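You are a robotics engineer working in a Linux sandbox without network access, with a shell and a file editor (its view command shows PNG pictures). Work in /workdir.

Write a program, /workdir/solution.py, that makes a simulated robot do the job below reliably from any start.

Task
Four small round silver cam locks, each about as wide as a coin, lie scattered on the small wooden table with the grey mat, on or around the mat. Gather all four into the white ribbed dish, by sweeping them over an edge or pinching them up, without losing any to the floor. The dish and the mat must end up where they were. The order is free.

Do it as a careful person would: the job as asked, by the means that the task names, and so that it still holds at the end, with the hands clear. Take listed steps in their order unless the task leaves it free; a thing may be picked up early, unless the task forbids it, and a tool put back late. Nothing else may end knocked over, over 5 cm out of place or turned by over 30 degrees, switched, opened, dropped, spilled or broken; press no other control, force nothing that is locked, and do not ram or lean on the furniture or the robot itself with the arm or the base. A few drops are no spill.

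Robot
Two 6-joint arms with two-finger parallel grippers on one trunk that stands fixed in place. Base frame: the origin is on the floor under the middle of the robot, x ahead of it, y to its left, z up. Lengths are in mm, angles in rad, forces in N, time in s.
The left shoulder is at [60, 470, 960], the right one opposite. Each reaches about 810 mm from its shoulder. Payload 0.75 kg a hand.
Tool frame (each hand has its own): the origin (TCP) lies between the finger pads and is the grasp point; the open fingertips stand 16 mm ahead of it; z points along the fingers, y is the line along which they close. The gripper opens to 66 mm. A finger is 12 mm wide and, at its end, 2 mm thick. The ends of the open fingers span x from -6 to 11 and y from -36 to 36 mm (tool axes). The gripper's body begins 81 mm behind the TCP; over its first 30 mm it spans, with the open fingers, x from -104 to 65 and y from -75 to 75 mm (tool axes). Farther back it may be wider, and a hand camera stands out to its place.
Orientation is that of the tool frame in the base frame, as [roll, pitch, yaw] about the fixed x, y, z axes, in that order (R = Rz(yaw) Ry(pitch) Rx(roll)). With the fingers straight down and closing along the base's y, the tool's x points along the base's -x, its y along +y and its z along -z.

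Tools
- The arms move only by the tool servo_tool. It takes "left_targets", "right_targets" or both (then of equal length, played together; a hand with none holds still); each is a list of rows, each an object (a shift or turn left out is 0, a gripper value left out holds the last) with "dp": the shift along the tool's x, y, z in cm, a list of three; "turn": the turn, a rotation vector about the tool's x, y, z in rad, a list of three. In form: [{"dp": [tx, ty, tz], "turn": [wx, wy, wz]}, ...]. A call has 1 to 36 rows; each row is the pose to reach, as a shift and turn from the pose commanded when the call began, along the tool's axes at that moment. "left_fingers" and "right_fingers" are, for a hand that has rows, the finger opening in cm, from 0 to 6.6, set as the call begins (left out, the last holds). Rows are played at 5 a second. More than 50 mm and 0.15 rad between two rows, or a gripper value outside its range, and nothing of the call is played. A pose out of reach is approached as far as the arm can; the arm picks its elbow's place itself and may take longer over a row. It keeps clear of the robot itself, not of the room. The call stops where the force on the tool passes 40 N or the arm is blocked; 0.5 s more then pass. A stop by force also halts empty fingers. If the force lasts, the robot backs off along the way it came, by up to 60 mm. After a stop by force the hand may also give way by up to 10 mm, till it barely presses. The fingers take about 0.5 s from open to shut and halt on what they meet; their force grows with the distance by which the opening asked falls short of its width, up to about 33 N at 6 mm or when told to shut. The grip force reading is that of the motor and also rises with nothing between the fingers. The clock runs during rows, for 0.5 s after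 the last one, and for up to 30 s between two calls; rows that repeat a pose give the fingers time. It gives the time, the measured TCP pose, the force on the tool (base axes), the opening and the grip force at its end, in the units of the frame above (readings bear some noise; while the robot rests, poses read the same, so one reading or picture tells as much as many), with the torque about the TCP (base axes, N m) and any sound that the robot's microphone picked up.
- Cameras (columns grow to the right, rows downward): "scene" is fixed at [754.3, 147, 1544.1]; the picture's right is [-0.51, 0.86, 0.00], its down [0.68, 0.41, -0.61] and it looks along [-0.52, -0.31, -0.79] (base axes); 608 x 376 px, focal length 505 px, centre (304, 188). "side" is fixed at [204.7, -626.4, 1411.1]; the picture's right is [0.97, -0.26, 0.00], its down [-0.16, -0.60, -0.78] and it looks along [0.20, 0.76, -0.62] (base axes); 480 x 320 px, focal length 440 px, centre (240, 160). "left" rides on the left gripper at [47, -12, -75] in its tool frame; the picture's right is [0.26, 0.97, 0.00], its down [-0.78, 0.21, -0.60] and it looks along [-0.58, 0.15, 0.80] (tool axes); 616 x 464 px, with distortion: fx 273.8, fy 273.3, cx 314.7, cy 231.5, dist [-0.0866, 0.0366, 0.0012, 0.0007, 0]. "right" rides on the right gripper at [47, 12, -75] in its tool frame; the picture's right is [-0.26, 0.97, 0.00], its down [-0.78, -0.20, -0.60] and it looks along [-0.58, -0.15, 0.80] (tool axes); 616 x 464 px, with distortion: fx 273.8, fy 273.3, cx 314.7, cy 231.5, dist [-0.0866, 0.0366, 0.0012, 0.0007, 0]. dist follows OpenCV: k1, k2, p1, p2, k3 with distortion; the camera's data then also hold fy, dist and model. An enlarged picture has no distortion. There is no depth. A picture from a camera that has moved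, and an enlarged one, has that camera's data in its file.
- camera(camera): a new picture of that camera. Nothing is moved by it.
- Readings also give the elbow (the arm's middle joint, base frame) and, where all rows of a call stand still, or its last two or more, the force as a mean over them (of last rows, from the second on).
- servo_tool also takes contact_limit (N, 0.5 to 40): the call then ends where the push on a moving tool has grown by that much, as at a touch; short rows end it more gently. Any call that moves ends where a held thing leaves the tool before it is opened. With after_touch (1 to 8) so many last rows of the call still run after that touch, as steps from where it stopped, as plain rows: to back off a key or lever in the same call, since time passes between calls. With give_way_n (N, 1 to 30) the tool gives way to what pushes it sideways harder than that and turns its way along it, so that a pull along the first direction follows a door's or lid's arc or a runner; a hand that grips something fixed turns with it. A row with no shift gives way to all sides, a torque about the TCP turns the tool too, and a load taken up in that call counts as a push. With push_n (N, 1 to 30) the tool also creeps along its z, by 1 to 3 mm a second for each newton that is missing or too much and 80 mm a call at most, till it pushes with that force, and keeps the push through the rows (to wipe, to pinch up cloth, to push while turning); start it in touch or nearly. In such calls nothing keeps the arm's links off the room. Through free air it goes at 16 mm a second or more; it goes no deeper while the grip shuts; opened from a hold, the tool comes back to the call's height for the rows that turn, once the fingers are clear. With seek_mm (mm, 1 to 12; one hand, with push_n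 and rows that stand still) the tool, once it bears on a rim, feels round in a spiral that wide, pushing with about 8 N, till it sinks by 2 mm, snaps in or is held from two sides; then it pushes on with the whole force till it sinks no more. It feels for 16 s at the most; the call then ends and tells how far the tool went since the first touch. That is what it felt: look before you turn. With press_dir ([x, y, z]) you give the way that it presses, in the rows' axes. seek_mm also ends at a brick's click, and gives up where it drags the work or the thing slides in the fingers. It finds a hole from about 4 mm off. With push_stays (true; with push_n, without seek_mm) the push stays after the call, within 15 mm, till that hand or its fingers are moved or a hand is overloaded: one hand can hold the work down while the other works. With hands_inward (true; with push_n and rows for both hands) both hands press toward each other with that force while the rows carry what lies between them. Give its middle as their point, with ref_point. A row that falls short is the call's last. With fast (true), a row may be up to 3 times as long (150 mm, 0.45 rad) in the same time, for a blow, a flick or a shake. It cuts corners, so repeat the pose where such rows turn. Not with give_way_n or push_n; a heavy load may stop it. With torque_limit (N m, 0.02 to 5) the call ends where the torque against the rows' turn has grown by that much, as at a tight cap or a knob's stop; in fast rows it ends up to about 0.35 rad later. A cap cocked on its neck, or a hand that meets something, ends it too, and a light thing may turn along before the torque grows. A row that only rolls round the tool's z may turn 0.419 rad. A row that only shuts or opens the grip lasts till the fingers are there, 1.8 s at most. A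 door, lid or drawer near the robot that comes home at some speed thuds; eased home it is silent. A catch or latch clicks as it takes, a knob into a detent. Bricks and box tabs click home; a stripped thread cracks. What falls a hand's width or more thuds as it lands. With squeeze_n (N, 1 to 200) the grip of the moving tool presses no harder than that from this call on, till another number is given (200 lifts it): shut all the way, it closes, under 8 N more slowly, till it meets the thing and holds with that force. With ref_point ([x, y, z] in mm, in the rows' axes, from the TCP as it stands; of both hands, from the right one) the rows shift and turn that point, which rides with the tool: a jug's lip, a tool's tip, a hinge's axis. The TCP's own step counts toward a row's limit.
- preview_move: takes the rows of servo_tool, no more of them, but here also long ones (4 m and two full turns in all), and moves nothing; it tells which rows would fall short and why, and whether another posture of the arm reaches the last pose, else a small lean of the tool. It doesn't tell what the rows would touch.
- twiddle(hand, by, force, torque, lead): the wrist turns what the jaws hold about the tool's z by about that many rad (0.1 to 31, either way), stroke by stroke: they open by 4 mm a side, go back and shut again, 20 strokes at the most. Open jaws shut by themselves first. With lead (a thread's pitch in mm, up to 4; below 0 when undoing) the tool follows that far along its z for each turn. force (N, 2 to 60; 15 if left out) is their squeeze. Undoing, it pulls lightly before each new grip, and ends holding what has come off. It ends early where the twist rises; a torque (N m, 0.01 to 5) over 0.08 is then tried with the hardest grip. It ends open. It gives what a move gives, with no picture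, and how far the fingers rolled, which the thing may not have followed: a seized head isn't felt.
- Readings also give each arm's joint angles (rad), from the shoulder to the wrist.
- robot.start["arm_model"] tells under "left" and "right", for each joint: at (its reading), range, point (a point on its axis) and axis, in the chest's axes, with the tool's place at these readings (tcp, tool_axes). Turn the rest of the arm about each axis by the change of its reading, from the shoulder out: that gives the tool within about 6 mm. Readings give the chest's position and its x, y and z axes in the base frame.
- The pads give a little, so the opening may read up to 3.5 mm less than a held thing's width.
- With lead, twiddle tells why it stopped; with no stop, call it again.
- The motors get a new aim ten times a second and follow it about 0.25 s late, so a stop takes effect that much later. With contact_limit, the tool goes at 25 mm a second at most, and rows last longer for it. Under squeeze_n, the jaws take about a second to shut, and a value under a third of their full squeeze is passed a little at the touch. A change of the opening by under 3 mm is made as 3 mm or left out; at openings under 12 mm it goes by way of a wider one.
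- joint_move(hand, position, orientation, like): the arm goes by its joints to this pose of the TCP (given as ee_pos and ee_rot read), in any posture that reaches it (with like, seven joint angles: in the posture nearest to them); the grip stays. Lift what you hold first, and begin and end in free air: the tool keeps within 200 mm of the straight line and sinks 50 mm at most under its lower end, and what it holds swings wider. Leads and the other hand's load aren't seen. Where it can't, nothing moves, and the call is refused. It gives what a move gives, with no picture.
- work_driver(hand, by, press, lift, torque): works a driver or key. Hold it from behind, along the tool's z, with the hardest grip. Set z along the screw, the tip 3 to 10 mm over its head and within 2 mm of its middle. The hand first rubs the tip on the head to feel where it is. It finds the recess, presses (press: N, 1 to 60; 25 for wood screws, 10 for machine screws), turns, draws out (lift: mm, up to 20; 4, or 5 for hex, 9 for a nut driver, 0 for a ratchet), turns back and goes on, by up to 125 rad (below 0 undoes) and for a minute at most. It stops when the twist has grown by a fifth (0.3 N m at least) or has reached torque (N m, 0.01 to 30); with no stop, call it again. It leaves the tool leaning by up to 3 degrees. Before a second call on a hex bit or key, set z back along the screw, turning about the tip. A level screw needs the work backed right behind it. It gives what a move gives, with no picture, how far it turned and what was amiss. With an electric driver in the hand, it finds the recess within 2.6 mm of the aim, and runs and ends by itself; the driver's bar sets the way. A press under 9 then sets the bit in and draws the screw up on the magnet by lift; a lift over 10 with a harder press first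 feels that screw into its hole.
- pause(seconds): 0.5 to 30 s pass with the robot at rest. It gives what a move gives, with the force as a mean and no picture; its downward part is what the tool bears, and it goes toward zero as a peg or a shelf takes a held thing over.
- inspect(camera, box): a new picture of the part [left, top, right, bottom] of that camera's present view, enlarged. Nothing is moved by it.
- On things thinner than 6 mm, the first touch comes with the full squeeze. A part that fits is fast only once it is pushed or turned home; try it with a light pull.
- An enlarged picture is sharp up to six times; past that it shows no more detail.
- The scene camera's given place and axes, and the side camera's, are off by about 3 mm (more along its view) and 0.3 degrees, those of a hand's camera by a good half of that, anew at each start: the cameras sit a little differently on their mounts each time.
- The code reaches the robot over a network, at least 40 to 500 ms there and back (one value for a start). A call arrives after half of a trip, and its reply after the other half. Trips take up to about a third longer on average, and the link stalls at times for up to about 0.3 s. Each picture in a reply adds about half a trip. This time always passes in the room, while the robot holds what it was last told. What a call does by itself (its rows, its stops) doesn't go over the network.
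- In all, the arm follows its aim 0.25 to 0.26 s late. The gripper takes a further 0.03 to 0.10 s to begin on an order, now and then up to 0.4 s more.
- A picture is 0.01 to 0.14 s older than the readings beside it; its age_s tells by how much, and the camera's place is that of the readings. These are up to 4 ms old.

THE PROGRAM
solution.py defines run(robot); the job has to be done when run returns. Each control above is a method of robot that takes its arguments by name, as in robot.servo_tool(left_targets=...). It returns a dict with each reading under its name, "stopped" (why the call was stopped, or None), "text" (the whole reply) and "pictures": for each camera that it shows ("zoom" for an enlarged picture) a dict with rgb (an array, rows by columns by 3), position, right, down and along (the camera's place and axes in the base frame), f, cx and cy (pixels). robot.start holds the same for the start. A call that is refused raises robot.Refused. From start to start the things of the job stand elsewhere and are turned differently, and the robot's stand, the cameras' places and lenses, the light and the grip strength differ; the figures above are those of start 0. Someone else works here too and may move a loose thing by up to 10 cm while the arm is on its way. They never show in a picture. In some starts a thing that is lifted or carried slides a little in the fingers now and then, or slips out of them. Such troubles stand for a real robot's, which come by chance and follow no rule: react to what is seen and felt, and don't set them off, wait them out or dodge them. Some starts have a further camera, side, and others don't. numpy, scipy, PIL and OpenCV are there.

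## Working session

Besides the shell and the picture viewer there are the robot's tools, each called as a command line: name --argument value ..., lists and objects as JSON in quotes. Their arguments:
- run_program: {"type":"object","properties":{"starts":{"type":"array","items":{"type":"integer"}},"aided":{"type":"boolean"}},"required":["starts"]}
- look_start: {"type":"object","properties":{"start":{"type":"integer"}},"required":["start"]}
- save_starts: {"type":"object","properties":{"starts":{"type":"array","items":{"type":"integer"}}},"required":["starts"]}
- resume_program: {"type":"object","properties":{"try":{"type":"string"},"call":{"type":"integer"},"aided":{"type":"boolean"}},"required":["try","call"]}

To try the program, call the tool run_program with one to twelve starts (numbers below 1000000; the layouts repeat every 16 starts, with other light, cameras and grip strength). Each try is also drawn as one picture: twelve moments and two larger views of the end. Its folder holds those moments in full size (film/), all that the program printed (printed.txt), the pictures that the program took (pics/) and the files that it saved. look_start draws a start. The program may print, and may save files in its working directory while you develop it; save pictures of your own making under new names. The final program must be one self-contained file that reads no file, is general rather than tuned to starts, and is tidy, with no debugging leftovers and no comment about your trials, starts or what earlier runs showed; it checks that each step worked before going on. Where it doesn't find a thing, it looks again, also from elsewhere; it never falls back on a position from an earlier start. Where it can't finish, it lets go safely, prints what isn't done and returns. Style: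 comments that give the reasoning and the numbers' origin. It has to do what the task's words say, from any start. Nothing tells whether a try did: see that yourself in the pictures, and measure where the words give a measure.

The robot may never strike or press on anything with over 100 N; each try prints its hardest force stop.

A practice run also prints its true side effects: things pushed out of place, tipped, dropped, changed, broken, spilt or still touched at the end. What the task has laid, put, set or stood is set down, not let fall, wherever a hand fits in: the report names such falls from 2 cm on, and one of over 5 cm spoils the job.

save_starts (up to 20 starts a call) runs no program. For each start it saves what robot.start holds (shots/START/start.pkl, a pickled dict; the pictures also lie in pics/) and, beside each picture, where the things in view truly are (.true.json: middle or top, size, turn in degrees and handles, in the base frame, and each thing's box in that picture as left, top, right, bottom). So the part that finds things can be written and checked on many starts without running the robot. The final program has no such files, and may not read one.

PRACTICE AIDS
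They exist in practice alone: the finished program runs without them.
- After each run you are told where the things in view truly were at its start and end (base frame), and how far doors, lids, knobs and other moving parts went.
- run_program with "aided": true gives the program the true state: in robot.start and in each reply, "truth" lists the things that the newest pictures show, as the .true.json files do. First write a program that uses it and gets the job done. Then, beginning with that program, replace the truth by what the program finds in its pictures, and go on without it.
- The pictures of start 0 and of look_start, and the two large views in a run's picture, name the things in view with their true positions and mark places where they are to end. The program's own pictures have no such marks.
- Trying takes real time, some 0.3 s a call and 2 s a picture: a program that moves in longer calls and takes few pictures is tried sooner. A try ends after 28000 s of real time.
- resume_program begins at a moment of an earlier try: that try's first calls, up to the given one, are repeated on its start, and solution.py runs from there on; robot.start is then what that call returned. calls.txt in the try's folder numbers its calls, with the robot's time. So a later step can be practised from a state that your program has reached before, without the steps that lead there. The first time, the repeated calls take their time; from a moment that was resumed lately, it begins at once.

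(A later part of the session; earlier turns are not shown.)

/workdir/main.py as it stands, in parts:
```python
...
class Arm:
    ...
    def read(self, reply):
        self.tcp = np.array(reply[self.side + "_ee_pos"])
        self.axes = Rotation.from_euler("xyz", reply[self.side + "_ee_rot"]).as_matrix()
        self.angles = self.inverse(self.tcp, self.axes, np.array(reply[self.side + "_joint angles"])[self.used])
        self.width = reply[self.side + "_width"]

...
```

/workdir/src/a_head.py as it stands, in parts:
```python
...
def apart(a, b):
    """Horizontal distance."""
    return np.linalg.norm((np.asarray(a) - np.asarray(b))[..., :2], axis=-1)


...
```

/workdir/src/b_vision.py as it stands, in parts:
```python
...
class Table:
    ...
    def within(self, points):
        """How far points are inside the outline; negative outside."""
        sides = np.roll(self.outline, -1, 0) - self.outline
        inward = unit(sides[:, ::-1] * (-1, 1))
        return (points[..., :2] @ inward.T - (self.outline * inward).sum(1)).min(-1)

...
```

```bash
cd /workdir && cat build.sh && cat src/a_head.py src/b_vision.py
```

```text
#!/bin/bash
# build.sh [dbg]: concatenates src into main.py, and into solution.py (with the logging wrapper if asked)
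cd /workdir; cat src/[a-y]_*.py > main.py
if [ -n "$1" ]; then cat main.py $@ > solution.py; else cp main.py solution.py; fi
"""Pinch up the four cam locks one by one and set them down in the ribbed dish.

The fixed cameras tell where things lie. The arms read their own pose only to some millimetres and
degrees, so each pinch and each set-down is aimed anew with the hand's camera, whose error is the
fingers' error and cancels out. Lengths are in mm, angles in rad.
"""
from collections import namedtuple

import cv2
import numpy as np
from scipy import ndimage
from scipy.optimize import least_squares, minimize
from scipy.spatial.transform import Rotation

UP = np.array([0.0, 0.0, 1.0])

# The things of the job, measured in enlarged pictures.
LOCKS = 4
LOCK_RADIUS, LOCK_HEIGHT, CHAMFER = 7.4, 12.0, 1.2
MAT_THICKNESS = 8.0
RIM_RADIUS, RIM_TUBE = 42.8, 2.5      # the rim is a round bead; a dish's place is the bead's middle
RIM_HEIGHT = 44.0                     # bead above the table
DISH_DEPTH = 36.0                     # bead above the dish's floor
DISH_INSIDE, DISH_FOOT = 38.5, 43.5   # radius of the wall inside, and outside at the foot


def unit(v):
    return v / np.linalg.norm(v, axis=-1, keepdims=True)


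def level(angle):
    """Horizontal unit vector(s) with this heading."""
    return np.stack([np.cos(angle), np.sin(angle), np.zeros_like(angle)], -1)


def apart(a, b):
    """Horizontal distance."""
    return np.linalg.norm((np.asarray(a) - np.asarray(b))[..., :2], axis=-1)


def at_height(point, z):
    return np.array([point[0], point[1], z])

# ---------------------------------------------------------------------------------------- pictures

def project(pic, points):
    """Pixels of base-frame points; what lies behind or far beside the camera falls off the picture."""
    d = np.asarray(points, float) - pic["position"]
    depth = np.maximum(d @ pic["along"], 1e-3)
    x, y = np.clip(d @ pic["right"] / depth, -3, 3), np.clip(d @ pic["down"] / depth, -3, 3)
    if "dist" in pic:
        k1, k2, p1, p2, k3 = pic["dist"]
        r = x * x + y * y
        g = 1 + r * (k1 + r * (k2 + r * k3))
        x, y = (x * g + 2 * p1 * x * y + p2 * (r + 2 * x * x),
                y * g + p1 * (r + 2 * y * y) + 2 * p2 * x * y)
    return np.stack([pic["cx"] + pic["f"] * x, pic["cy"] + pic.get("fy", pic["f"]) * y], -1)


def colours(pic, points):
    """The picture's colours at a 2-D array of points, NaN where they are out of view."""
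    uv = (project(pic, points) - 0.5).astype(np.float32)
    return cv2.remap(pic["rgb"].astype(np.float32), uv[..., 0], uv[..., 1], cv2.INTER_LINEAR,
                     borderMode=cv2.BORDER_CONSTANT, borderValue=(np.nan,) * 3)


def pixel_size(pic, point):
    return (point - pic["position"]) @ pic["along"] / pic["f"]


def level_grid(centre, half, step):
    """Square of points in the horizontal plane through centre; sampling it gives a view from above."""
    g = np.arange(-round(half / step), round(half / step) + 1) * step
    x, y = np.meshgrid(g, g)
    return centre + np.stack([x, y, 0 * x], -1)


def along_sight(pic, point, z):
    """Where the line of sight to a point crosses this height."""
    sight = point - pic["position"]
    return pic["position"] + sight * (z - pic["position"][2]) / sight[2]


def peaks(score, radius, least):
    """(row, column) of the local maxima above least, the best first."""
    found = np.argwhere((score == ndimage.maximum_filter(score, 2 * radius + 1)) & (score > least))
    return sorted(map(tuple, found), key=lambda at: -score[at])


def enlarge(robot, camera, view, point, half):
    """Enlarged picture of the surroundings of a point, or None if they are out of this view."""
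    frame = np.array(view["rgb"].shape[1::-1])
    around = project(view, point + half * np.vstack([level(np.arange(8) * np.pi / 4), UP / 4, -UP / 4]))
    low, high = np.maximum(around.min(0), 0), np.minimum(around.max(0), frame)
    if (high - low).min() < 6:
        return None
    size = frame * np.clip(((high - low) / frame).max(), 1 / 6, 1)      # sharp up to six times
    corner = np.clip((low + high - size) / 2, 0, frame - size)
    box = [int(v) for v in np.r_[corner, corner + size].round()]
    return robot.inspect(camera=camera, box=box)["pictures"]["zoom"]


# ------------------------------------------------------------------------------------------- table

class Table:
    """The part of the table top seen so far: the convex outline of the wood that the dish stands on."""

    def __init__(self, dish):
        self.centre = dish - RIM_HEIGHT * UP
        self.outline = (dish + 80 * level(np.arange(12) * np.pi / 6))[:, :2].astype(np.float32)

    def within(self, points):
        """How far points are inside the outline; negative outside."""
        sides = np.roll(self.outline, -1, 0) - self.outline
        inward = unit(sides[:, ::-1] * (-1, 1))
        return (points[..., :2] @ inward.T - (self.outline * inward).sum(1)).min(-1)

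    def extend(self, pic):
        grid = level_grid(self.centre, 480, 4)
        red, green, blue = colours(pic, grid).transpose(2, 0, 1) + 1
        lit, known = (red > 45) & (green > 0.58 * red), self.within(grid) > 0       # not black, not red paint
        if (lit & known).sum() < 100:
            return
        # Wood has 0.5 to 0.7 as much blue as red, by the colour cast; the grey mat 1.4 times wood's share.
        wood = lit & (blue / red < 1.18 * min(np.percentile((blue / red)[lit & known], 20), 0.72))
        parts, _ = ndimage.label(ndimage.binary_opening(wood, iterations=2))
        top = np.isin(parts, parts[known & (parts > 0)])
        self.outline = cv2.convexHull(np.vstack([self.outline, grid[top][:, :2]]).astype(np.float32))[:, 0]

    def tiles(self, size):
        """Middles of squares that cover the top, from the middle outward."""
        low, high = self.outline.min(0), self.outline.max(0)
        count = np.maximum(np.ceil((high - low) / size - 0.1), 1).astype(int)
        middles = [at_height(low + (high - low) * (np.array(index) + 0.5) / count, self.centre[2])
                   for index in np.ndindex(*count)]
        return sorted(middles, key=lambda middle: apart(middle[:2], (low + high) / 2))


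# -------------------------------------------------------------------------------------------- dish

def dish_edges(pic, centre):
    """The dish's three clear edges: points on them, and normals toward their darker side.

    They are the far rim against the table, the near rim against the inside, and the near foot.
    """
    out = level(np.linspace(0, 2 * np.pi, 72, endpoint=False))
    points, normals = [], []
    for radius, drop, tube, side, facing in ((RIM_RADIUS, 0, RIM_TUBE, 1, -1),
                                             (RIM_RADIUS, 0, RIM_TUBE, -1, 1),
                                             (DISH_FOOT - RIM_TUBE, RIM_HEIGHT - 3, RIM_TUBE, 1, 1)):
        ring = centre + radius * out - drop * UP
        view = unit(pic["position"] - ring)
        normal = side * unit(np.cross(np.cross(UP, out), view))
        use = facing * (view * out).sum(1) > (0.15 if drop else -0.1 if facing < 0 else 0.0)
        points.append((ring + tube * normal)[use])
        normals.append(normal[use])
    return np.vstack(points), np.vstack(normals)


def fit_dish(pic, centre):
    """Pull the dish's outline onto the picture's edges; its known size gives the distance.

    Returns the centre and the share of the outline that lies on an edge.
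    """
    size = pixel_size(pic, centre)
    step = max(0.25, size / 2)
    for reach in (9, 6, 4, 2.5, 2.5):
        points, normals = dish_edges(pic, centre)
        offsets = np.arange(-reach - 2 * step, reach + 2.5 * step, step)
        rgb = colours(pic, points[:, None] + offsets[:, None] * normals[:, None])
        white = np.log(rgb[..., 2] + 10)                    # blue parts white from wood best
        fall = np.nan_to_num(white[:, :-4] - white[:, 4:])
        finger = rgb[..., 0] < 0.3 * np.nanmedian(rgb[..., 0]) if np.isfinite(rgb).any() else True
        fall *= ~(finger[:, 4:] | finger[:, :-4])
        best = fall.argmax(1)
        use = fall.max(1) > 0.1
        if use.sum() < 15:
            return centre, 0.0
        near = np.maximum(fall - 0.6 * fall.max(1, keepdims=True), 0)
        near *= abs(np.arange(fall.shape[1]) - best[:, None]) <= 3
        shift = ((near * offsets[2:-2]).sum(1) / np.maximum(near.sum(1), 1e-9))[use]
        fit = least_squares(lambda m: np.r_[normals[use] @ m - shift, 0.002 * m], np.zeros(3),
                            loss="cauchy", f_scale=max(reach / 4, 0.6))
        centre = centre + fit.x
    return centre, np.sum(abs(fit.fun[:-3]) < max(0.8, 0.6 * size)) / len(points)


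def dish_guesses(pic, around, half, heights):
    """Places where a white ring of the rim's size shows at one of these heights, the best first."""
    step = 2.0
    off = apart(level_grid(np.zeros(3), 54, step), np.zeros(3)) - RIM_RADIUS
    window = (abs(off) < 10) / np.sum(abs(off) < 10)
    ring = np.exp(-0.5 * (off / 2.5) ** 2)
    ring -= (ring * window).sum()
    ring *= window / np.sqrt((ring ** 2 * window).sum())
    guesses = []
    for z in heights:
        grid = level_grid(at_height(around, z), half + 54, step)
        white = np.log(colours(pic, grid)[..., 2] + 20)
        if np.isfinite(white).any():
            white = np.nan_to_num(white - np.nanmedian(white))
            variance = cv2.filter2D(white ** 2, -1, window) - cv2.filter2D(white, -1, window) ** 2
            score = cv2.filter2D(white, -1, ring) / np.sqrt(np.maximum(variance, 0) + 0.05 ** 2)
            score[abs(grid - around)[..., :2].max(-1) > half] = 0
            guesses += [(score[at], grid[at]) for at in peaks(score, 15, 0.12)[:3]]
    return [place for _, place in sorted(guesses, key=lambda guess: -guess[0])]


def find_dish(pic, around, half, heights):
    """The best fitting dish in this picture, as (centre, share of outline seen)."""
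    best = (None, 0.0)
    for guess in dish_guesses(pic, around, half, heights)[:8]:
        centre, share = fit_dish(pic, guess)
        if share > best[1] and min(heights) - 30 < centre[2] < max(heights) + 30:
            best = (centre, share)
    return best
```

```bash
cd /workdir && cat src/c_locks.py src/d_arm.py
```

```text
# ------------------------------------------------------------------------------------------- locks

# match: the share of its edges that show; 0.5 to 0.85 for a lock, under 0.45 for a corner or a shadow
Lock = namedtuple("Lock", "middle axis match")


def edge_field(rgb, sigma):
    """Sharp edges as complex numbers: twice their direction, and a length that levels off at 1.

    Polished metal may be lighter or darker than its ground, so an edge's sign is dropped.
    Soft shadows are taken out as what a wider blur leaves.
    """
    seen = np.isfinite(rgb[..., 0])
    nearest = ndimage.distance_transform_edt(~seen, return_distances=False, return_indices=True)
    shade = np.log(rgb[tuple(nearest)] + 10)
    gy, gx = np.gradient(cv2.GaussianBlur(shade, (0, 0), sigma) - cv2.GaussianBlur(shade, (0, 0), 3 * sigma), axis=(0, 1))
    power = (gx ** 2 + gy ** 2).sum(-1)
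    return ((gx + 1j * gy) ** 2).sum(-1) / (power + 4 * np.median(power[seen]) + 1e-9) * seen


def lock_edges(axis, sight, across):
    """A lock's visible edges as complex places across the line of sight, and their weights."""
    def flat(points):
        return points @ across / (1 + points @ sight / (sight @ sight))
    near = axis if axis @ sight < 0 else -axis
    beside = unit(np.cross(near, sight + 1e-3))
    angle = np.linspace(0, 2 * np.pi, 73)[:, None]
    out = np.cos(angle) * beside + np.sin(angle) * np.cross(near, beside)
    end, shoulder = near * LOCK_HEIGHT / 2, near * (LOCK_HEIGHT / 2 - CHAMFER)
    along = np.linspace(-1, 1, 15)[:, None] * shoulder
    lines = [(end + (LOCK_RADIUS - CHAMFER) * out, near + 0 * out), (shoulder + LOCK_RADIUS * out, out + near),
             (-shoulder + LOCK_RADIUS * out, out), (-end + (LOCK_RADIUS - CHAMFER) * out, out - near),
             (along + LOCK_RADIUS * beside, near + 0 * along), (along - LOCK_RADIUS * beside, near + 0 * along)]
    places = np.concatenate([flat((points[1:] + points[:-1]) / 2) for points, _ in lines])
    steps = np.concatenate([np.diff(flat(points)) * (facing[1:] @ sight < 0) for points, facing in lines])
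    return places, -steps.conj() ** 2 / (abs(steps) + 1e-9) / abs(steps).sum()


def fit_outline(pic, middle, reach):
    """The lock within reach of this point, standing or lying, by its edges; its size gives the distance."""
    step = 0.2
    sight = middle - pic["position"]
    right = unit(np.cross(sight, pic["down"]))
    across = right + 1j * np.cross(unit(sight), right)
    half = round((reach + 12) / step)
    plane = step * (np.arange(-half, half) + 1j * np.arange(-half, half)[:, None])
    rgb = colours(pic, middle + (plane[..., None] * across.conj()).real)
    if np.isfinite(rgb).mean() < 0.5:
        return Lock(middle, UP, 0.0)
    field = edge_field(rgb, max(0.25, 0.8 * pixel_size(pic, middle)) / step)
    spectrum, starts = np.fft.fft2(field), []
    for axis in [UP, *level(np.arange(18) * np.pi / 18)]:
        places, weights = lock_edges(axis, sight, across)
        for size in (0.95, 1.0, 1.05):
            pattern = np.zeros_like(field)
            rows, columns = (np.round(part * size / step).astype(int) for part in (places.imag, places.real))
            np.add.at(pattern, (rows, columns), weights.conj())
            score = np.fft.ifft2(spectrum * np.fft.fft2(pattern).conj()).real * (abs(plane) <= reach)
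            starts.append((score.max(), plane.flat[score.argmax()], size, axis))

    def refine(place, size, axis):
        """Mend place and size, and the axis too, since the camera's lean is some degrees off."""
        def pose(m):
            turn = Rotation.from_rotvec((m[3] * across.real + m[4] * across.imag + m[5] * unit(sight)) / 5)
            return place + m[0] + 1j * m[1], size + m[2] / 8, turn.apply(axis)

        def misfit(m):
            at, scale, leaning = pose(m)
            places, weights = lock_edges(leaning, sight, across)
            at = (at + scale * places) / step
            return 0.03 * m[3:] @ m[3:] - (ndimage.map_coordinates(field, [at.imag + half, at.real + half], order=1) @ weights).real

        fit = minimize(misfit, np.zeros(6), method="Nelder-Mead",
                       options={"initial_simplex": 0.3 * np.eye(7, 6, -1), "xatol": 0.03, "fatol": 0.002})
        at, scale, leaning = pose(fit.x)
        return Lock(pic["position"] + (sight + (at * across.conj()).real) / scale, leaning, -fit.fun)

    starts.sort(key=lambda start: -start[0])
    return max((refine(*start[1:]) for start in starts[:3]), key=lambda lock: lock.match)


def find_locks(pic, centre, half, wanted=None):
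    """The locks near the horizontal plane through centre, the best first; wanted masks places."""
    step = 0.5
    grid = level_grid(centre, half + 10, step)
    rgb = colours(pic, grid) if pic else np.nan
    if np.isfinite(rgb).mean() < 0.02:
        return []
    field = edge_field(rgb, max(0.4, 0.8 * pixel_size(pic, centre)) / step)
    # Around a lock edges run every way and cancel; along the mat's border or the grain they add up.
    mixed = ndimage.gaussian_filter(abs(field), 9) - abs(ndimage.gaussian_filter(field, 9))
    mixed[abs(grid - centre).max(-1) > half] = 0
    places = [grid[at] for at in peaks(mixed, 12, 0.3) if wanted is None or wanted(grid[at])]
    locks, taken = [], []
    for lock in sorted((fit_outline(pic, place, 6) for place in places[:10]), key=lambda lock: -lock.match):
        place = along_sight(pic, lock.middle, centre[2])
        if lock.match > 0.47 and all(apart(place, other) > 11 for other in taken):
            locks.append(lock)
            taken.append(place)
    return locks


# --------------------------------------------------------------------------------------------- arm

WRIST_TO_TCP, ARM_LINK = 200.0, 303.0         # from the arm's model; upper arm and forearm are about equal
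# How far a joint's command has to run ahead before friction lets the joint follow, for a falling
# and a rising angle. The shoulder's is the large one. These are first values; the moves tune them.
FIRST_LEAD = np.array([[-2.5, -38, -7, -4, -8, -3], [2.5, 7, 12, 3, 2, 3]]) / 1000
NO_MOVE = 0.0012                      # a joint's step that shifts the fingers by well under 1 mm


class Interrupted(Exception):
    """A step did not go as planned; the job takes a new look at the table."""


def attitude(heading, tilt, bank=0.0):
    """Tool axes: fingers leaning by tilt toward heading and closing across it, camera behind them."""
    return Rotation.from_euler("xyz", [bank, np.pi - tilt, heading]).as_matrix()


def turn_between(start, end):
    """Rotation vector from one set of tool axes to another, in the former's axes."""
    return Rotation.from_matrix(start.T @ end).as_rotvec()


class Arm:
    """One arm, with straight moves that make up for the friction in its joints."""

    def __init__(self, robot, side):
        self.robot, self.side = robot, side
        model, chest = robot.start["arm_model"][side], np.array(robot.start["chest position"])
        self.used = [j for j, axis in enumerate(model["axis"]) if np.any(axis)]
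        self.model_angles = np.array(model["at"])[self.used]
        self.pivots = np.array(model["point"])[self.used] + chest
        self.joint_axes = unit(np.array(model["axis"])[self.used])
        self.model_tcp = model["tcp"] + chest
        self.model_tool = Rotation.from_matrix(np.transpose(model["tool_axes"])).as_matrix()
        self.shoulder = self.pivots[1]
        self.lead = FIRST_LEAD.copy()
        self.read(robot.start)
        self.command = self.angles
        self.mount = dict(robot.start["pictures"][side])                # the hand's camera, in tool axes
        self.mount["position"] = self.mount["position"] - self.tcp
        for key in ("position", "right", "down", "along"):
            self.mount[key] = self.mount[key] @ self.axes

    def forward(self, angles):
        """The TCP, the tool's axes and the Jacobian at these joint angles."""
        turns = Rotation.from_rotvec(self.joint_axes * (angles - self.model_angles)[:, None]).as_matrix()
        frame, shift, pivots, axes = np.eye(3), np.zeros(3), [], []
        for turn, pivot, axis in zip(turns, self.pivots, self.joint_axes):
            pivots.append(frame @ pivot + shift)
            axes.append(frame @ axis)
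            shift, frame = shift + frame @ (pivot - turn @ pivot), frame @ turn
        tcp = frame @ self.model_tcp + shift
        return tcp, frame @ self.model_tool, np.hstack([np.cross(axes, tcp - pivots), axes]).T

    def inverse(self, tcp, axes, angles):
        """The joint angles for a pose, in the posture nearest to the given ones."""
        for _ in range(25):
            at, now, jacobian = self.forward(angles)
            step = np.linalg.lstsq(jacobian, np.r_[tcp - at, now @ turn_between(now, axes)], rcond=None)[0]
            angles = angles + step / max(1, abs(step).max() / 0.2)
            if abs(step).max() < 1e-5:
                break
        return angles

    def bearing(self, point):
        return np.arctan2(point[1] - self.shoulder[1], point[0] - self.shoulder[0])

    def posture(self, tcp, axes):
        """For poses: the distance from shoulder to wrist, and how far the wrist is bent."""
        span = tcp - WRIST_TO_TCP * axes[..., 2] - self.shoulder
        stretch = np.linalg.norm(span, axis=-1, keepdims=True)
        elbow_up = np.sqrt(np.maximum(ARM_LINK ** 2 - stretch ** 2 / 4, 0))
        forearm = unit(span / 2 - elbow_up * unit(UP - span * span[..., 2:] / stretch ** 2))
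        return stretch[..., 0], np.arccos(np.clip((forearm * axes[..., 2]).sum(-1), -1, 1))

    def read(self, reply):
        self.tcp = np.array(reply[self.side + "_ee_pos"])
        self.axes = Rotation.from_euler("xyz", reply[self.side + "_ee_rot"]).as_matrix()
        self.angles = self.inverse(self.tcp, self.axes, np.array(reply[self.side + "_joint angles"])[self.used])
        self.width = reply[self.side + "_width"]

    def zoom(self, point, half):
        """Enlarged picture of a point's surroundings from the hand's camera."""
        view = dict(self.mount, **{key: self.axes @ self.mount[key] for key in ("position", "right", "down", "along")})
        view["position"] += self.tcp
        return enlarge(self.robot, self.side, view, point, half)

    def play(self, commands, fingers=None, **options):
        """Send joint commands as rows, which count from the last commanded pose."""
        tcp, axes, _ = self.forward(self.command)
        options[self.side + "_targets"] = [{"dp": list((at - tcp) @ axes / 10), "turn": list(turn_between(axes, to))}
                                           for at, to, _ in map(self.forward, commands)]
        if fingers is not None:
            options[self.side + "_fingers"] = fingers / 10
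        try:
            reply = self.robot.servo_tool(**options)
        except self.robot.Refused as why:
            raise Interrupted(f"the {self.side} arm's move was refused: {why}")
        self.read(reply)
        trouble = reply["stopped"] or ("out of reach" in reply["text"] and "out of reach")
        self.command = self.angles if trouble else commands[-1]
        if trouble:
            raise Interrupted(f"the {self.side} arm stopped: {trouble}")

    def move(self, tcp, axes, step=15.0, tune=True, fingers=None):
        """Go straight to a pose, by step mm a row. Only moves in free air near the table tune the leads."""
        shift, turn = tcp - self.tcp, turn_between(self.axes, axes)
        count = int(np.clip(np.ceil(max(np.linalg.norm(shift), 250 * np.linalg.norm(turn)) / step), 1, 33))
        aim = expected = self.angles
        lead, way, commands = self.command - expected, np.zeros(6), []
        for part in np.arange(1, count + 1) / count:
            aim = self.inverse(self.tcp + part * shift, self.axes @ Rotation.from_rotvec(part * turn).as_matrix(), aim)
            moving = abs(aim - expected) > NO_MOVE
            way = np.where(moving, np.sign(aim - expected), way)
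            lead = np.where(moving, np.where(way > 0, self.lead[1], self.lead[0]), lead)
            if not commands:
                commands.append(expected + lead)        # take up the slack first, so all joints start together
            expected = np.where(moving, aim, expected)
            commands.append(expected + lead)
        self.play(commands + commands[-1:] * 2, fingers)
        if tune:
            for row, sign in enumerate((-1, 1)):
                seen = np.clip(self.command - self.angles, FIRST_LEAD[row] - 0.02, FIRST_LEAD[row] + 0.02)
                self.lead[row] += 0.6 * (seen - self.lead[row]) * (way == sign)

    def settle(self, tcp, axes, within=1.8, step=5.0):
        """Move, and mend the miss until it is small; its height matters less."""
        for _ in range(4):
            self.move(tcp, axes, step)
            if apart(self.tcp, tcp) < within and abs(self.tcp[2] - tcp[2]) < 3.5:
                return
        if np.linalg.norm(self.tcp - tcp) > within + 6:
            raise Interrupted(f"the {self.side} arm doesn't get to its place")

    def lower(self, tcp, axes):
        """The last bit down. The arm yields 2 mm a newton, so an aim just past a surface is a light touch."""
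        self.move(tcp, axes, 4, tune=False)
        if self.tcp[2] > tcp[2] + 1.5:
            self.move(tcp - min(self.tcp[2] - tcp[2], 4) * UP, axes, 4, tune=False)

    def grip(self, opening, **options):
        self.play([self.command] * 5, opening, **options)

    def rest_at(self, tcp, axes):
        """Go to a pose in free air, and make it the command outright: stops leave the command unsure."""
        try:
            self.move(tcp, axes, 25, tune=False)
        finally:
            if self.tcp[2] > tcp[2] - 60:
                orientation = Rotation.from_matrix(axes).as_euler("xyz")
                self.read(self.robot.joint_move(hand=self.side, position=list(tcp), orientation=list(orientation)))
                self.command = self.inverse(tcp, axes, self.angles)
```

```bash
cd /workdir && cat src/e_plan.py src/f_job.py dbg.py
```

```text
# ---------------------------------------------------------------------------------------- planning

TIP_Z, TIP_REAR, TIP_FRONT = 16.0, 9.5, -0.5  # a fingertip's edge in tool axes; +x is the camera's side
PINCH_OPENING = 32.0                  # leaves 8 mm to each side of a lock
RELEASE_OPENING = 20.0                # just frees it, so that the fingers stay slim inside the dish
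EASY_STRETCH, MOST_STRETCH = 555.0, 584.0     # nearer to straight, friction reads as a push of 40 N
IMPOSSIBLE = 1000.0                   # costs are roughly in mm of lost room

Held = namedtuple("Held", "middle axis up")   # a lock in the fingers and the way that was up, in tool axes


def hand_hull(opening):
    """Points on the gripper's outside, in tool axes, from its outlines in the pictures."""
    points = []
    for back in np.arange(0, 80, 4.0):
        front, rear = max(TIP_FRONT - 0.37 * back, -27), min(TIP_REAR + 0.29 * back, 29)
        outer = opening / 2 + min(2 + 0.40 * back, 27)
        points += [(x, side * y, TIP_Z - back) for x in (front, rear) for side in (-1, 1)
                   for y in (opening / 2, (opening / 2 + outer) / 2, outer)]
    rail = [(x, y, -73) for x in (-25, 25) for y in range(-77, 78, 11)]
    camera = [(x, y, z) for x, z in ((45, -68), (65, -70), (65, -82), (65, -95)) for y in (-24, -8, 8, 24)]
    bracket = [(x, y, -98) for x in (-65, -90, -115) for y in (-22, 0, 22)]
    return np.array(points + rail + camera + bracket, float)


def laden_hull(held):
    """The same with a lock between the fingers."""
    ring = LOCK_RADIUS * level(np.arange(8) * np.pi / 4)
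    lean = Rotation.align_vectors([held.axis], [UP])[0]
    lock = lean.apply(np.vstack([ring - UP * LOCK_HEIGHT / 2, ring + UP * LOCK_HEIGHT / 2]))
    return np.vstack([hand_hull(RELEASE_OPENING), held.middle + lock])


def headroom(points, dish, locks, margin, hollow=False):
    """How far a set of points (last two axes) could sink before it meets the dish or a lock.

    The things are grown sideways by margin, with steep flanks. Only a hollow dish may be entered.
    """
    def flank(gap):
        return 5 * np.maximum(gap - margin, 0)
    r = apart(points, dish)
    ground = dish[2] + RIM_TUBE - flank(np.maximum(r - RIM_RADIUS - RIM_TUBE, DISH_INSIDE - r if hollow else 0))
    for lock in locks:
        ground = np.maximum(ground, lock[2] + LOCK_HEIGHT / 2 - flank(apart(points, lock) - LOCK_RADIUS))
    return (points[..., 2] - ground).min(-1)


def strain(arm, tcp, axes):
    """Cost of a posture: a nearly straight elbow or wrist is hard to steer, and the wrist ends at 2.2."""
    stretch, bend = arm.posture(tcp, axes)
    return ((np.maximum(stretch - EASY_STRETCH, 0) / 8) ** 2
            + IMPOSSIBLE * ((stretch > MOST_STRETCH) | (bend < 0.35) | (bend > 2.0)))


def pinch_tcp(middle, axes):
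    """The TCP that puts the fingertips' edges across a lock, with their lowest corner at its foot."""
    lean = -axes[..., 2, 0, None]
    across = 4.5 - 2.5 * lean         # leaning, the pad crosses the lock's side nearer to its front
    edge = middle + UP * ((TIP_REAR - across) * lean - LOCK_HEIGHT / 2)
    return edge - across * axes[..., 0] - TIP_Z * axes[..., 2]


def plan_pinch(arm, lock, dish, others, failed):
    """The best tool axes for pinching a lock, and their cost: upright, easy to reach, with room.

    Closing directions that have failed at this place are avoided.
    """
    ways = np.radians([(swing, tilt) for swing in range(-120, 121, 10) for tilt in range(10, 53, 3)])
    axes = np.array([attitude(arm.bearing(lock.middle) + swing, tilt) for swing, tilt in ways])
    tcp = pinch_tcp(lock.middle, axes)
    hull = tcp[:, None] + hand_hull(PINCH_OPENING) @ axes.transpose(0, 2, 1)
    cost = strain(arm, tcp, axes) + 4 * abs(ways[:, 0]) + 25 * ways[:, 1] ** 2
    cost += 0.5 * np.clip(14 - headroom(hull, dish, others, 10), 0, 30)
    cost += 10 * np.maximum(5 - headroom(hull, dish, others, 4), 0)
    cost += 30 * abs((axes[..., 1] @ lock.axis) * (level(arm.bearing(lock.middle) + ways[:, 0]) @ lock.axis))  # not aslant
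    for place, closing in failed:
        cost += 15 * (apart(place, lock.middle) < 12) * (axes[..., 1] @ closing) ** 8
    return axes[cost.argmin()], cost.min()


def plan_release(arm, held, dish, inside):
    """Where to open in the dish, as (TCP, tool axes, cost): on the floor, or as low as there is room.

    Places near the wall are preferred, as they leave room for the other locks.
    """
    spots = level_grid(dish - DISH_DEPTH * UP, 28, 4).reshape(-1, 3)
    spots = spots[apart(spots, dish) < 28]
    crowding = 0.25 * np.maximum(20 - apart(spots, dish), 0) * (len(inside) < LOCKS - 1)
    crowding += sum(0.5 * np.maximum(2 * LOCK_RADIUS + 2 - apart(spots, lock), 0) for lock in inside)
    hull, best = laden_hull(held) - held.middle, (None, None, IMPOSSIBLE)
    for swing, tilt, bank in np.radians([(s, t, b) for s in (-25, 0, 25) for t in range(-10, 51, 5) for b in (-12, 0, 12)]):
        axes = attitude(arm.bearing(dish) + swing, tilt, bank)
        shape = hull @ axes.T
        middles = spots - UP * shape[:, 2].min()
        cost = crowding + strain(arm, middles - axes @ held.middle + 25 * UP, axes)
        cost += 12 * np.arccos(np.clip((axes @ held.up)[2], -1, 1)) ** 2       # so that it stays standing
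        if cost.min() < best[2]:
            points = middles[:, None] + shape[shape[:, 2] < 60]
            drop, wary = (np.maximum(-headroom(points, dish, inside, margin, True), 0) for margin in (2.5, 5.5))
            cost += drop + 0.4 * wary
            at = cost.argmin()
            if cost[at] < best[2]:
                best = (middles[at] - axes @ held.middle + drop[at] * UP, axes, cost[at])
    return best


def plan_look(arm, point, distance):
    """A pose, as upright as the reach allows, that shows a point in the part of the picture above the fingers."""
    sight = arm.mount["position"] + distance * np.array([-np.sin(0.2), 0, np.cos(0.2)])
    for tilt in np.radians(range(0, 51, 5)):
        axes = attitude(arm.bearing(point), tilt)
        tcp = point - axes @ sight
        if arm.posture(tcp, axes)[0] < EASY_STRETCH + 10:
            return tcp, axes
    raise Interrupted(f"the {arm.side} arm can't look that far")


# --------------------------------------------------------------------------------------------- job

MOST_ROUNDS = 16                      # four locks, and room for some that are moved or slip
TRAVEL = 30.0                         # empty fingertips travel this high over the rim
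CARRY = 12.0                          # a carried lock passes this high over things, so that a slip is a short fall
EMPTY = 6.0                           # fingers narrower than this hold nothing; a lock reads 9 to 19


class Job:
    def __init__(self, robot):
        self.robot = robot
        self.arms = [Arm(robot, side) for side in ("left", "right")]
        self.fixed = [name for name in ("scene", "side") if name in robot.start["pictures"]]
        self.dish = self.table = None
        self.locks = []               # on the table
        self.inside = []              # seen in the dish, from its middle
        self.released = []            # where locks were let go, from the dish's middle
        self.failed = []              # (place, closing direction) of pinches that came to nothing

    # Looking

    def picture(self, camera):
        return self.robot.camera(camera=camera)["pictures"][camera]

    def locate_dish(self, pictures):
        """Update the dish's place from the best of these pictures; False if none shows it."""
        if self.dish is None:
            # Anywhere that the arms could work, at any table's height.
            fits = [find_dish(pic, np.array([500.0, 0, 0]), 400, np.arange(660, 1000, 30)) for pic in pictures]
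        else:
            fits = [find_dish(pic, self.dish, 140, [self.dish[2]]) for pic in pictures]
        dish, share = max(fits, key=lambda fit: fit[1])
        note("dish", share, dish)
        if share > 0.55:
            self.dish = dish if self.dish is None else at_height(dish, self.dish[2])
        return share > 0.55

    def search_dish(self):
        """Find the dish with the hands' cameras, from high above the space that both arms reach."""
        for arm in self.arms:
            for across in (0.0, 0.4, -0.3):
                arm.move(*plan_look(arm, np.array([520, across * arm.shoulder[1], 800]), 340), 25, False, 66)
                if self.locate_dish([self.picture(arm.side)]):
                    return self.park(arm)
            self.park(arm)
        raise Interrupted("the dish is not to be seen")

    def scan(self, pic, centre, half):
        """Add the locks that this picture shows on the table."""
        def wanted(place):
            hidden = along_sight(pic, self.dish, centre[2])             # the rim, as it covers the table
            return self.table.within(place) > -4 and min(apart(place, self.dish), apart(place, hidden)) > RIM_RADIUS + 2

        known = list(self.locks)
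        for lock in find_locks(pic, centre, half, wanted):
            middle = along_sight(pic, lock.middle, centre[2])
            if all(apart(middle, other.middle) > 14 for other in known):
                self.locks.append(lock._replace(middle=middle))

    def all_found(self):
        return sum(lock.match > 0.6 for lock in self.locks) + len(self.inside) >= LOCKS

    def survey(self):
        """Find the dish and the locks on the table with the fixed cameras."""
        views = {name: self.picture(name) for name in self.fixed}
        if not self.locate_dish(views.values()):
            self.search_dish()
        self.table = self.table or Table(self.dish)
        for view in views.values():
            self.table.extend(view)
        self.locks = []
        for name, view in views.items():
            for tile in self.table.tiles(180):
                centre = tile + (MAT_THICKNESS + LOCK_HEIGHT / 2 - 1) * UP
                self.scan(enlarge(self.robot, name, view, centre, 112), centre, 100)
                if self.locks and self.all_found():
                    return

    def search_table(self):
        """Go over the table with the hands' cameras, for locks that the fixed cameras don't show."""
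        done = []
        while not self.choose():
            tiles = [tile for tile in self.table.tiles(180) if all(apart(tile, other) > 60 for other in done)]
            if not tiles:
                return
            done.append(tiles[0])
            centre = tiles[0] + (MAT_THICKNESS + LOCK_HEIGHT / 2 - 1) * UP
            arm = min(self.arms, key=lambda arm: apart(arm.shoulder, centre))
            arm.move(*plan_look(arm, centre, 330), 25, False, 66)
            self.table.extend(self.picture(arm.side))
            self.scan(arm.zoom(centre, 125), centre, 115)
            self.park(arm)

    def count_inside(self, arm):
        """Look into the dish and note the locks there."""
        arm.move(*plan_look(arm, self.dish - 15 * UP, 200), 20, False, 66)
        pic = arm.zoom(self.dish - 15 * UP, 62)
        dish, share = find_dish(pic, self.dish, 25, [self.dish[2]])
        if share > 0.4:
            floor = dish - (DISH_DEPTH - LOCK_HEIGHT / 2) * UP
            seen = [lock.middle - dish for lock in find_locks(pic, floor, DISH_INSIDE, lambda at: apart(at, dish) < DISH_INSIDE)]
            self.inside = [at_height(lock, max(lock[2], floor[2] - dish[2])) for lock in seen]
        note("inside", share, np.array(self.inside))

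    def sight(self, arm, near, half):
        """The locks that the hand's camera shows around a place, the nearest first."""
        locks = [lock for lock in find_locks(arm.zoom(near, half + 10), near, half) if lock.match > 0.55]
        if not locks:
            raise Interrupted("the lock is not where it was seen")
        locks.sort(key=lambda lock: apart(lock.middle, near))
        note("lock", locks[0].match, locks[0].middle, locks[0].middle - near, locks[0].axis)
        return locks

    # Handling

    def choose(self):
        """The easiest pinch of all, as (arm, lock, tool axes), or None."""
        best, least = None, IMPOSSIBLE / 4
        for lock in self.locks:
            tries = sum(apart(place, lock.middle) < 12 for place, _ in self.failed)
            others = [other.middle for other in self.locks if other is not lock]
            for arm in self.arms if tries < 4 else []:
                axes, cost = plan_pinch(arm, lock, self.dish, others, self.failed)
                # From far away the fingers must lean and can't go deep into the dish.
                distance = apart(arm.shoulder, self.dish)
                cost += 0.35 * max(distance - 620, 0) + IMPOSSIBLE * (distance > 745) + 100 * max(0.6 - lock.match, 0)
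                if cost < least:
                    best, least = (arm, lock, axes), cost
        return best

    def pinch(self, arm, lock, axes):
        """Take a lock between the fingertips; returns how it sits there."""
        def hover():
            # A little behind the lock, or a leaning hand's camera would look past it.
            tcp = pinch_tcp(lock.middle, axes) - 40 * axes[:, 2] * (1, 1, 0)
            arm.move(tcp + (self.dish[2] + TRAVEL - lock.middle[2] + LOCK_HEIGHT / 2) * UP, axes, 22, True, PINCH_OPENING)

        hover()
        seen = self.sight(arm, lock.middle, 35)
        others = [other.middle for other in seen[1:]]
        others += [other.middle for other in self.locks if other is not lock and apart(other.middle, seen[0].middle) > 25]
        lock = seen[0]
        axes, cost = plan_pinch(arm, lock, self.dish, others, self.failed)
        if cost > IMPOSSIBLE / 4:
            raise Interrupted("there is no room to pinch the lock")
        if np.linalg.norm(turn_between(arm.axes, axes)) > 0.12:
            hover()
        arm.move(pinch_tcp(lock.middle, axes) + 26 * UP, axes, 10)
        lock = self.sight(arm, lock.middle, 12)[0]
        for _ in range(3):
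            arm.settle(pinch_tcp(lock.middle, axes) + 13 * UP, axes)
            arm.lower(pinch_tcp(lock.middle, axes), axes)
            lock = self.sight(arm, lock.middle, 8)[0]
            miss = arm.tcp - pinch_tcp(lock.middle, axes)
            note("miss", miss @ level(arm.bearing(arm.tcp)), miss[2])
            if apart(miss, np.zeros(3)) < 3 and miss[2] < 4:            # a pad is 10 mm wide, a lock 12 mm high
                break
        arm.grip(0, squeeze_n=20)
        if arm.width < EMPTY:
            raise Interrupted("the fingers closed on nothing")
        return Held((lock.middle - arm.tcp) @ arm.axes * (1, 0, 1), lock.axis @ arm.axes, UP @ arm.axes)

    def deliver(self, arm, held):
        """Carry the held lock over the rim, set it down in the dish and let go."""
        hull = laden_hull(held)

        def over_rim(tcp, axes, by):
            return at_height(tcp, self.dish[2] + RIM_TUBE + by - (hull @ axes[2]).min())

        arm.settle(over_rim(arm.tcp, arm.axes, CARRY), arm.axes, 10, 8)
        inside = self.inside + (self.released if len(self.inside) < len(self.released) else [])
        for _ in range(3):
            tcp, axes, cost = plan_release(arm, held, self.dish, [self.dish + lock for lock in inside])
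            if tcp is None:
                raise Interrupted("the dish is out of reach")
            arm.move(over_rim(tcp, axes, CARRY), axes)
            dish, share = find_dish(arm.zoom(self.dish - 15 * UP, 65), self.dish, 20, [self.dish[2]])
            note("rim", share, dish, cost)
            if share > 0.35 and np.linalg.norm(dish - self.dish) < 20:
                break
            self.locate_dish([self.picture(name) for name in [arm.side] + self.fixed])
        else:
            raise Interrupted("the dish is not where it was seen")
        tcp = tcp + dish - self.dish
        arm.settle(at_height(tcp, max(tcp[2] + 12, arm.tcp[2] - CARRY + 2)), axes)
        arm.settle(tcp + 12 * UP, axes)
        arm.lower(tcp, axes)
        if arm.width < EMPTY:
            raise Interrupted("the lock has slipped out")
        spot = arm.tcp + arm.axes @ held.middle - dish
        note("release", spot, (arm.tcp + hull @ arm.axes.T)[:, 2].min() - dish[2] + DISH_DEPTH)
        arm.grip(RELEASE_OPENING)
        self.released.append(at_height(spot, LOCK_HEIGHT / 2 - DISH_DEPTH))

    def rise(self, arm):
        """Straight up until the fingertips are well over the rim; the way up is always free."""
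        for _ in range(4):
            height = self.dish[2] + TRAVEL + TIP_Z
            if arm.tcp[2] > height - 8:
                return
            try:
                arm.move(at_height(arm.tcp, height), arm.axes, 8)
            except Interrupted as why:
                print(why)

    def park(self, arm):
        """Put a hand back beside the trunk, clear of the table and of the other arm."""
        tcp = arm.shoulder + (190, -0.5 * arm.shoulder[1], 90)
        arm.rest_at(tcp, attitude(arm.bearing(tcp), 0.15))

    def gather(self, arm, lock, axes):
        """One lock from the table into the dish."""
        try:
            held = self.pinch(arm, lock, axes)
        except Interrupted:
            self.failed.append((lock.middle, arm.axes[:, 1]))
            raise
        self.deliver(arm, held)

    def work(self):
        for arm in self.arms:
            self.park(arm)
        for _ in range(MOST_ROUNDS):
            self.survey()
            if len(self.inside) < LOCKS:
                self.search_table()
            choice = self.choose()
            note("locks", [(lock.middle.round(), round(lock.match, 2)) for lock in self.locks])
            if not choice:
                break
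            arm = choice[0]
            note("chosen", arm.side, choice[1].middle, np.degrees(np.arcsin(-choice[2][2, 0])))
            before = len(self.released)
            try:
                self.gather(*choice)
            except Interrupted as why:
                print(why)
            self.rise(arm)
            if len(self.released) > before or arm.width < EMPTY:
                self.count_inside(arm)
            self.park(arm)
        print(f"{len(self.inside)} of {LOCKS} cam locks are in the dish.")


def run(robot):
    Job(robot).work()


# ---- practice wrapper
import pickle
np.set_printoptions(suppress=True, linewidth=200, precision=1)
LOG = []
def note(*a):
    print("   #", *[("%.2f" % x if isinstance(x, float) else x) for x in a]); LOG.append(("note", a, None))
class Spy:
    def __init__(s, robot):
        s.robot, s.start, s.Refused = robot, robot.start, robot.Refused; LOG.append(("start", None, robot.start)); s.n = 0
    def __getattr__(s, name):
        def call(**k):
            r = getattr(s.robot, name)(**k); s.n += 1
            LOG.append((name, {a: b for a, b in k.items() if "targets" not in a}, r))
            if "truth" in r and name == "inspect" and k["camera"] in ("left", "right"):
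                t = sorted({(*o["centre"], o["tilt"]) for o in r["truth"] if o["name"] == "cam lock"})
                if t != getattr(Spy, "last", None): print("      truth", t); Spy.last = t
            odd = [l for l in r["text"].split("\n") if not l.startswith(("left_", "right_", "clock", "chest", "left joints", "right joints"))]
            if name in ("servo_tool", "joint_move") and (odd or r.get("stopped")): print("TEXT", odd, r.get("stopped"))
            return r
        return call
_move = Arm.move
def move(self, tcp, axes, *a, **k):
    try:
        _move(self, tcp, axes, *a, **k)
    finally:
        r = [e[2] for e in LOG if e[2] and 'left_force' in e[2]][-1]; d = level(self.bearing(self.tcp)); B = np.array([d, np.cross(UP, d), UP])
        print("[%d] t%.1f %s to" % (self.robot.n, r["clock"], self.side[0]), np.round(tcp), "miss rtz", B @ (self.tcp - tcp), "rot %.1f" % np.degrees(np.linalg.norm(turn_between(axes, self.axes))),
              "q4 %.2f" % self.angles[2], "F", np.round(B @ r[self.side + "_force"]), "w", self.width, "lead", np.round((self.command - self.angles) * 1e3).astype(int))
Arm.move = move
_run = run
def run(robot):
    try:
        _run(Spy(robot))
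    finally:
        pickle.dump(LOG, open("log.pkl", "wb"))
```

```bash
cd /workdir && python - <<'E'
import re
p='src/b_vision.py'; s=open(p).read()
old="""        lit, known = (red > 45) & (green > 0.58 * red), self.within(grid) > 0       # not black, not red paint
"""
new="""        steep = apart(grid, pic["position"]) < 0.9 * (pic["position"] - grid)[..., 2]   # or shelves behind join in
        lit, known = steep & (red > 45) & (green > 0.58 * red), self.within(grid) > 0   # not black, not red paint
"""
assert old in s
open(p,'w').write(s.replace(old,new))
E
./build.sh dbg.py; ls; cat t9.py | head -50
```

```text
an1.py
an2.py
an3.py
an4.py
an5.py
build.sh
dbg.py
exp_drop.py
kin.py
main.py
mont.py
old_crosses.py
pics
runs
shots
solution.py
src
start0
summ.py
t1.py
t2.py
t3.py
t4.py
t5.py
t6.py
t7.py
t8.py
t9.py
v
vis.py
import pickle,glob,json,time
from main import *
np.set_printoptions(suppress=True,linewidth=200,precision=2)
E=[]
for s in sorted(int(d.split('/')[1]) for d in glob.glob('shots/*')):
    r=pickle.load(open(f'shots/{s}/start.pkl','rb'))
    T=json.load(open(f'shots/{s}/pics/000_scene.true.json'))['things']; d=np.array([o['centre'] for o in T if o['name']=='ramekin'][0]); d[2]=780
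    for cam in('scene','side','left','right'):
        g=level_grid(d,450,4); c=colours(r['pictures'][cam],g); q=(c[...,2]+1)/(c[...,0]+1); rel=g-d-(30,160,0); ok=np.isfinite(q)&(c[...,0]>50)
        tab=(abs(rel[...,0]-5)<160)&(abs(rel[...,1]+55)<250); mat=(abs(rel[...,0])<150)&(abs(rel[...,1])<95); 
        w=q[ok&tab&~mat&(apart(g,d)>90)]; m=q[ok&(abs(rel[...,0])<110)&(abs(rel[...,1])<55)]; f=q[ok&((abs(rel[...,0]+90)<260)&(abs(rel[...,1]+55)<360))&~((abs(rel[...,0]-5)<200)&(abs(rel[...,1]+55)<290))]
        if min(len(w),len(m),len(f))>100: E.append((np.median(w),np.percentile(w,80),np.median(m),np.percentile(f,10),np.median(f)))
E=np.array(E); print(len(E)); print(np.percentile(E,[0,5,50,95,100],axis=0)); print(np.percentile(E/E[:,:1],[0,5,50,95,100],axis=0))
```

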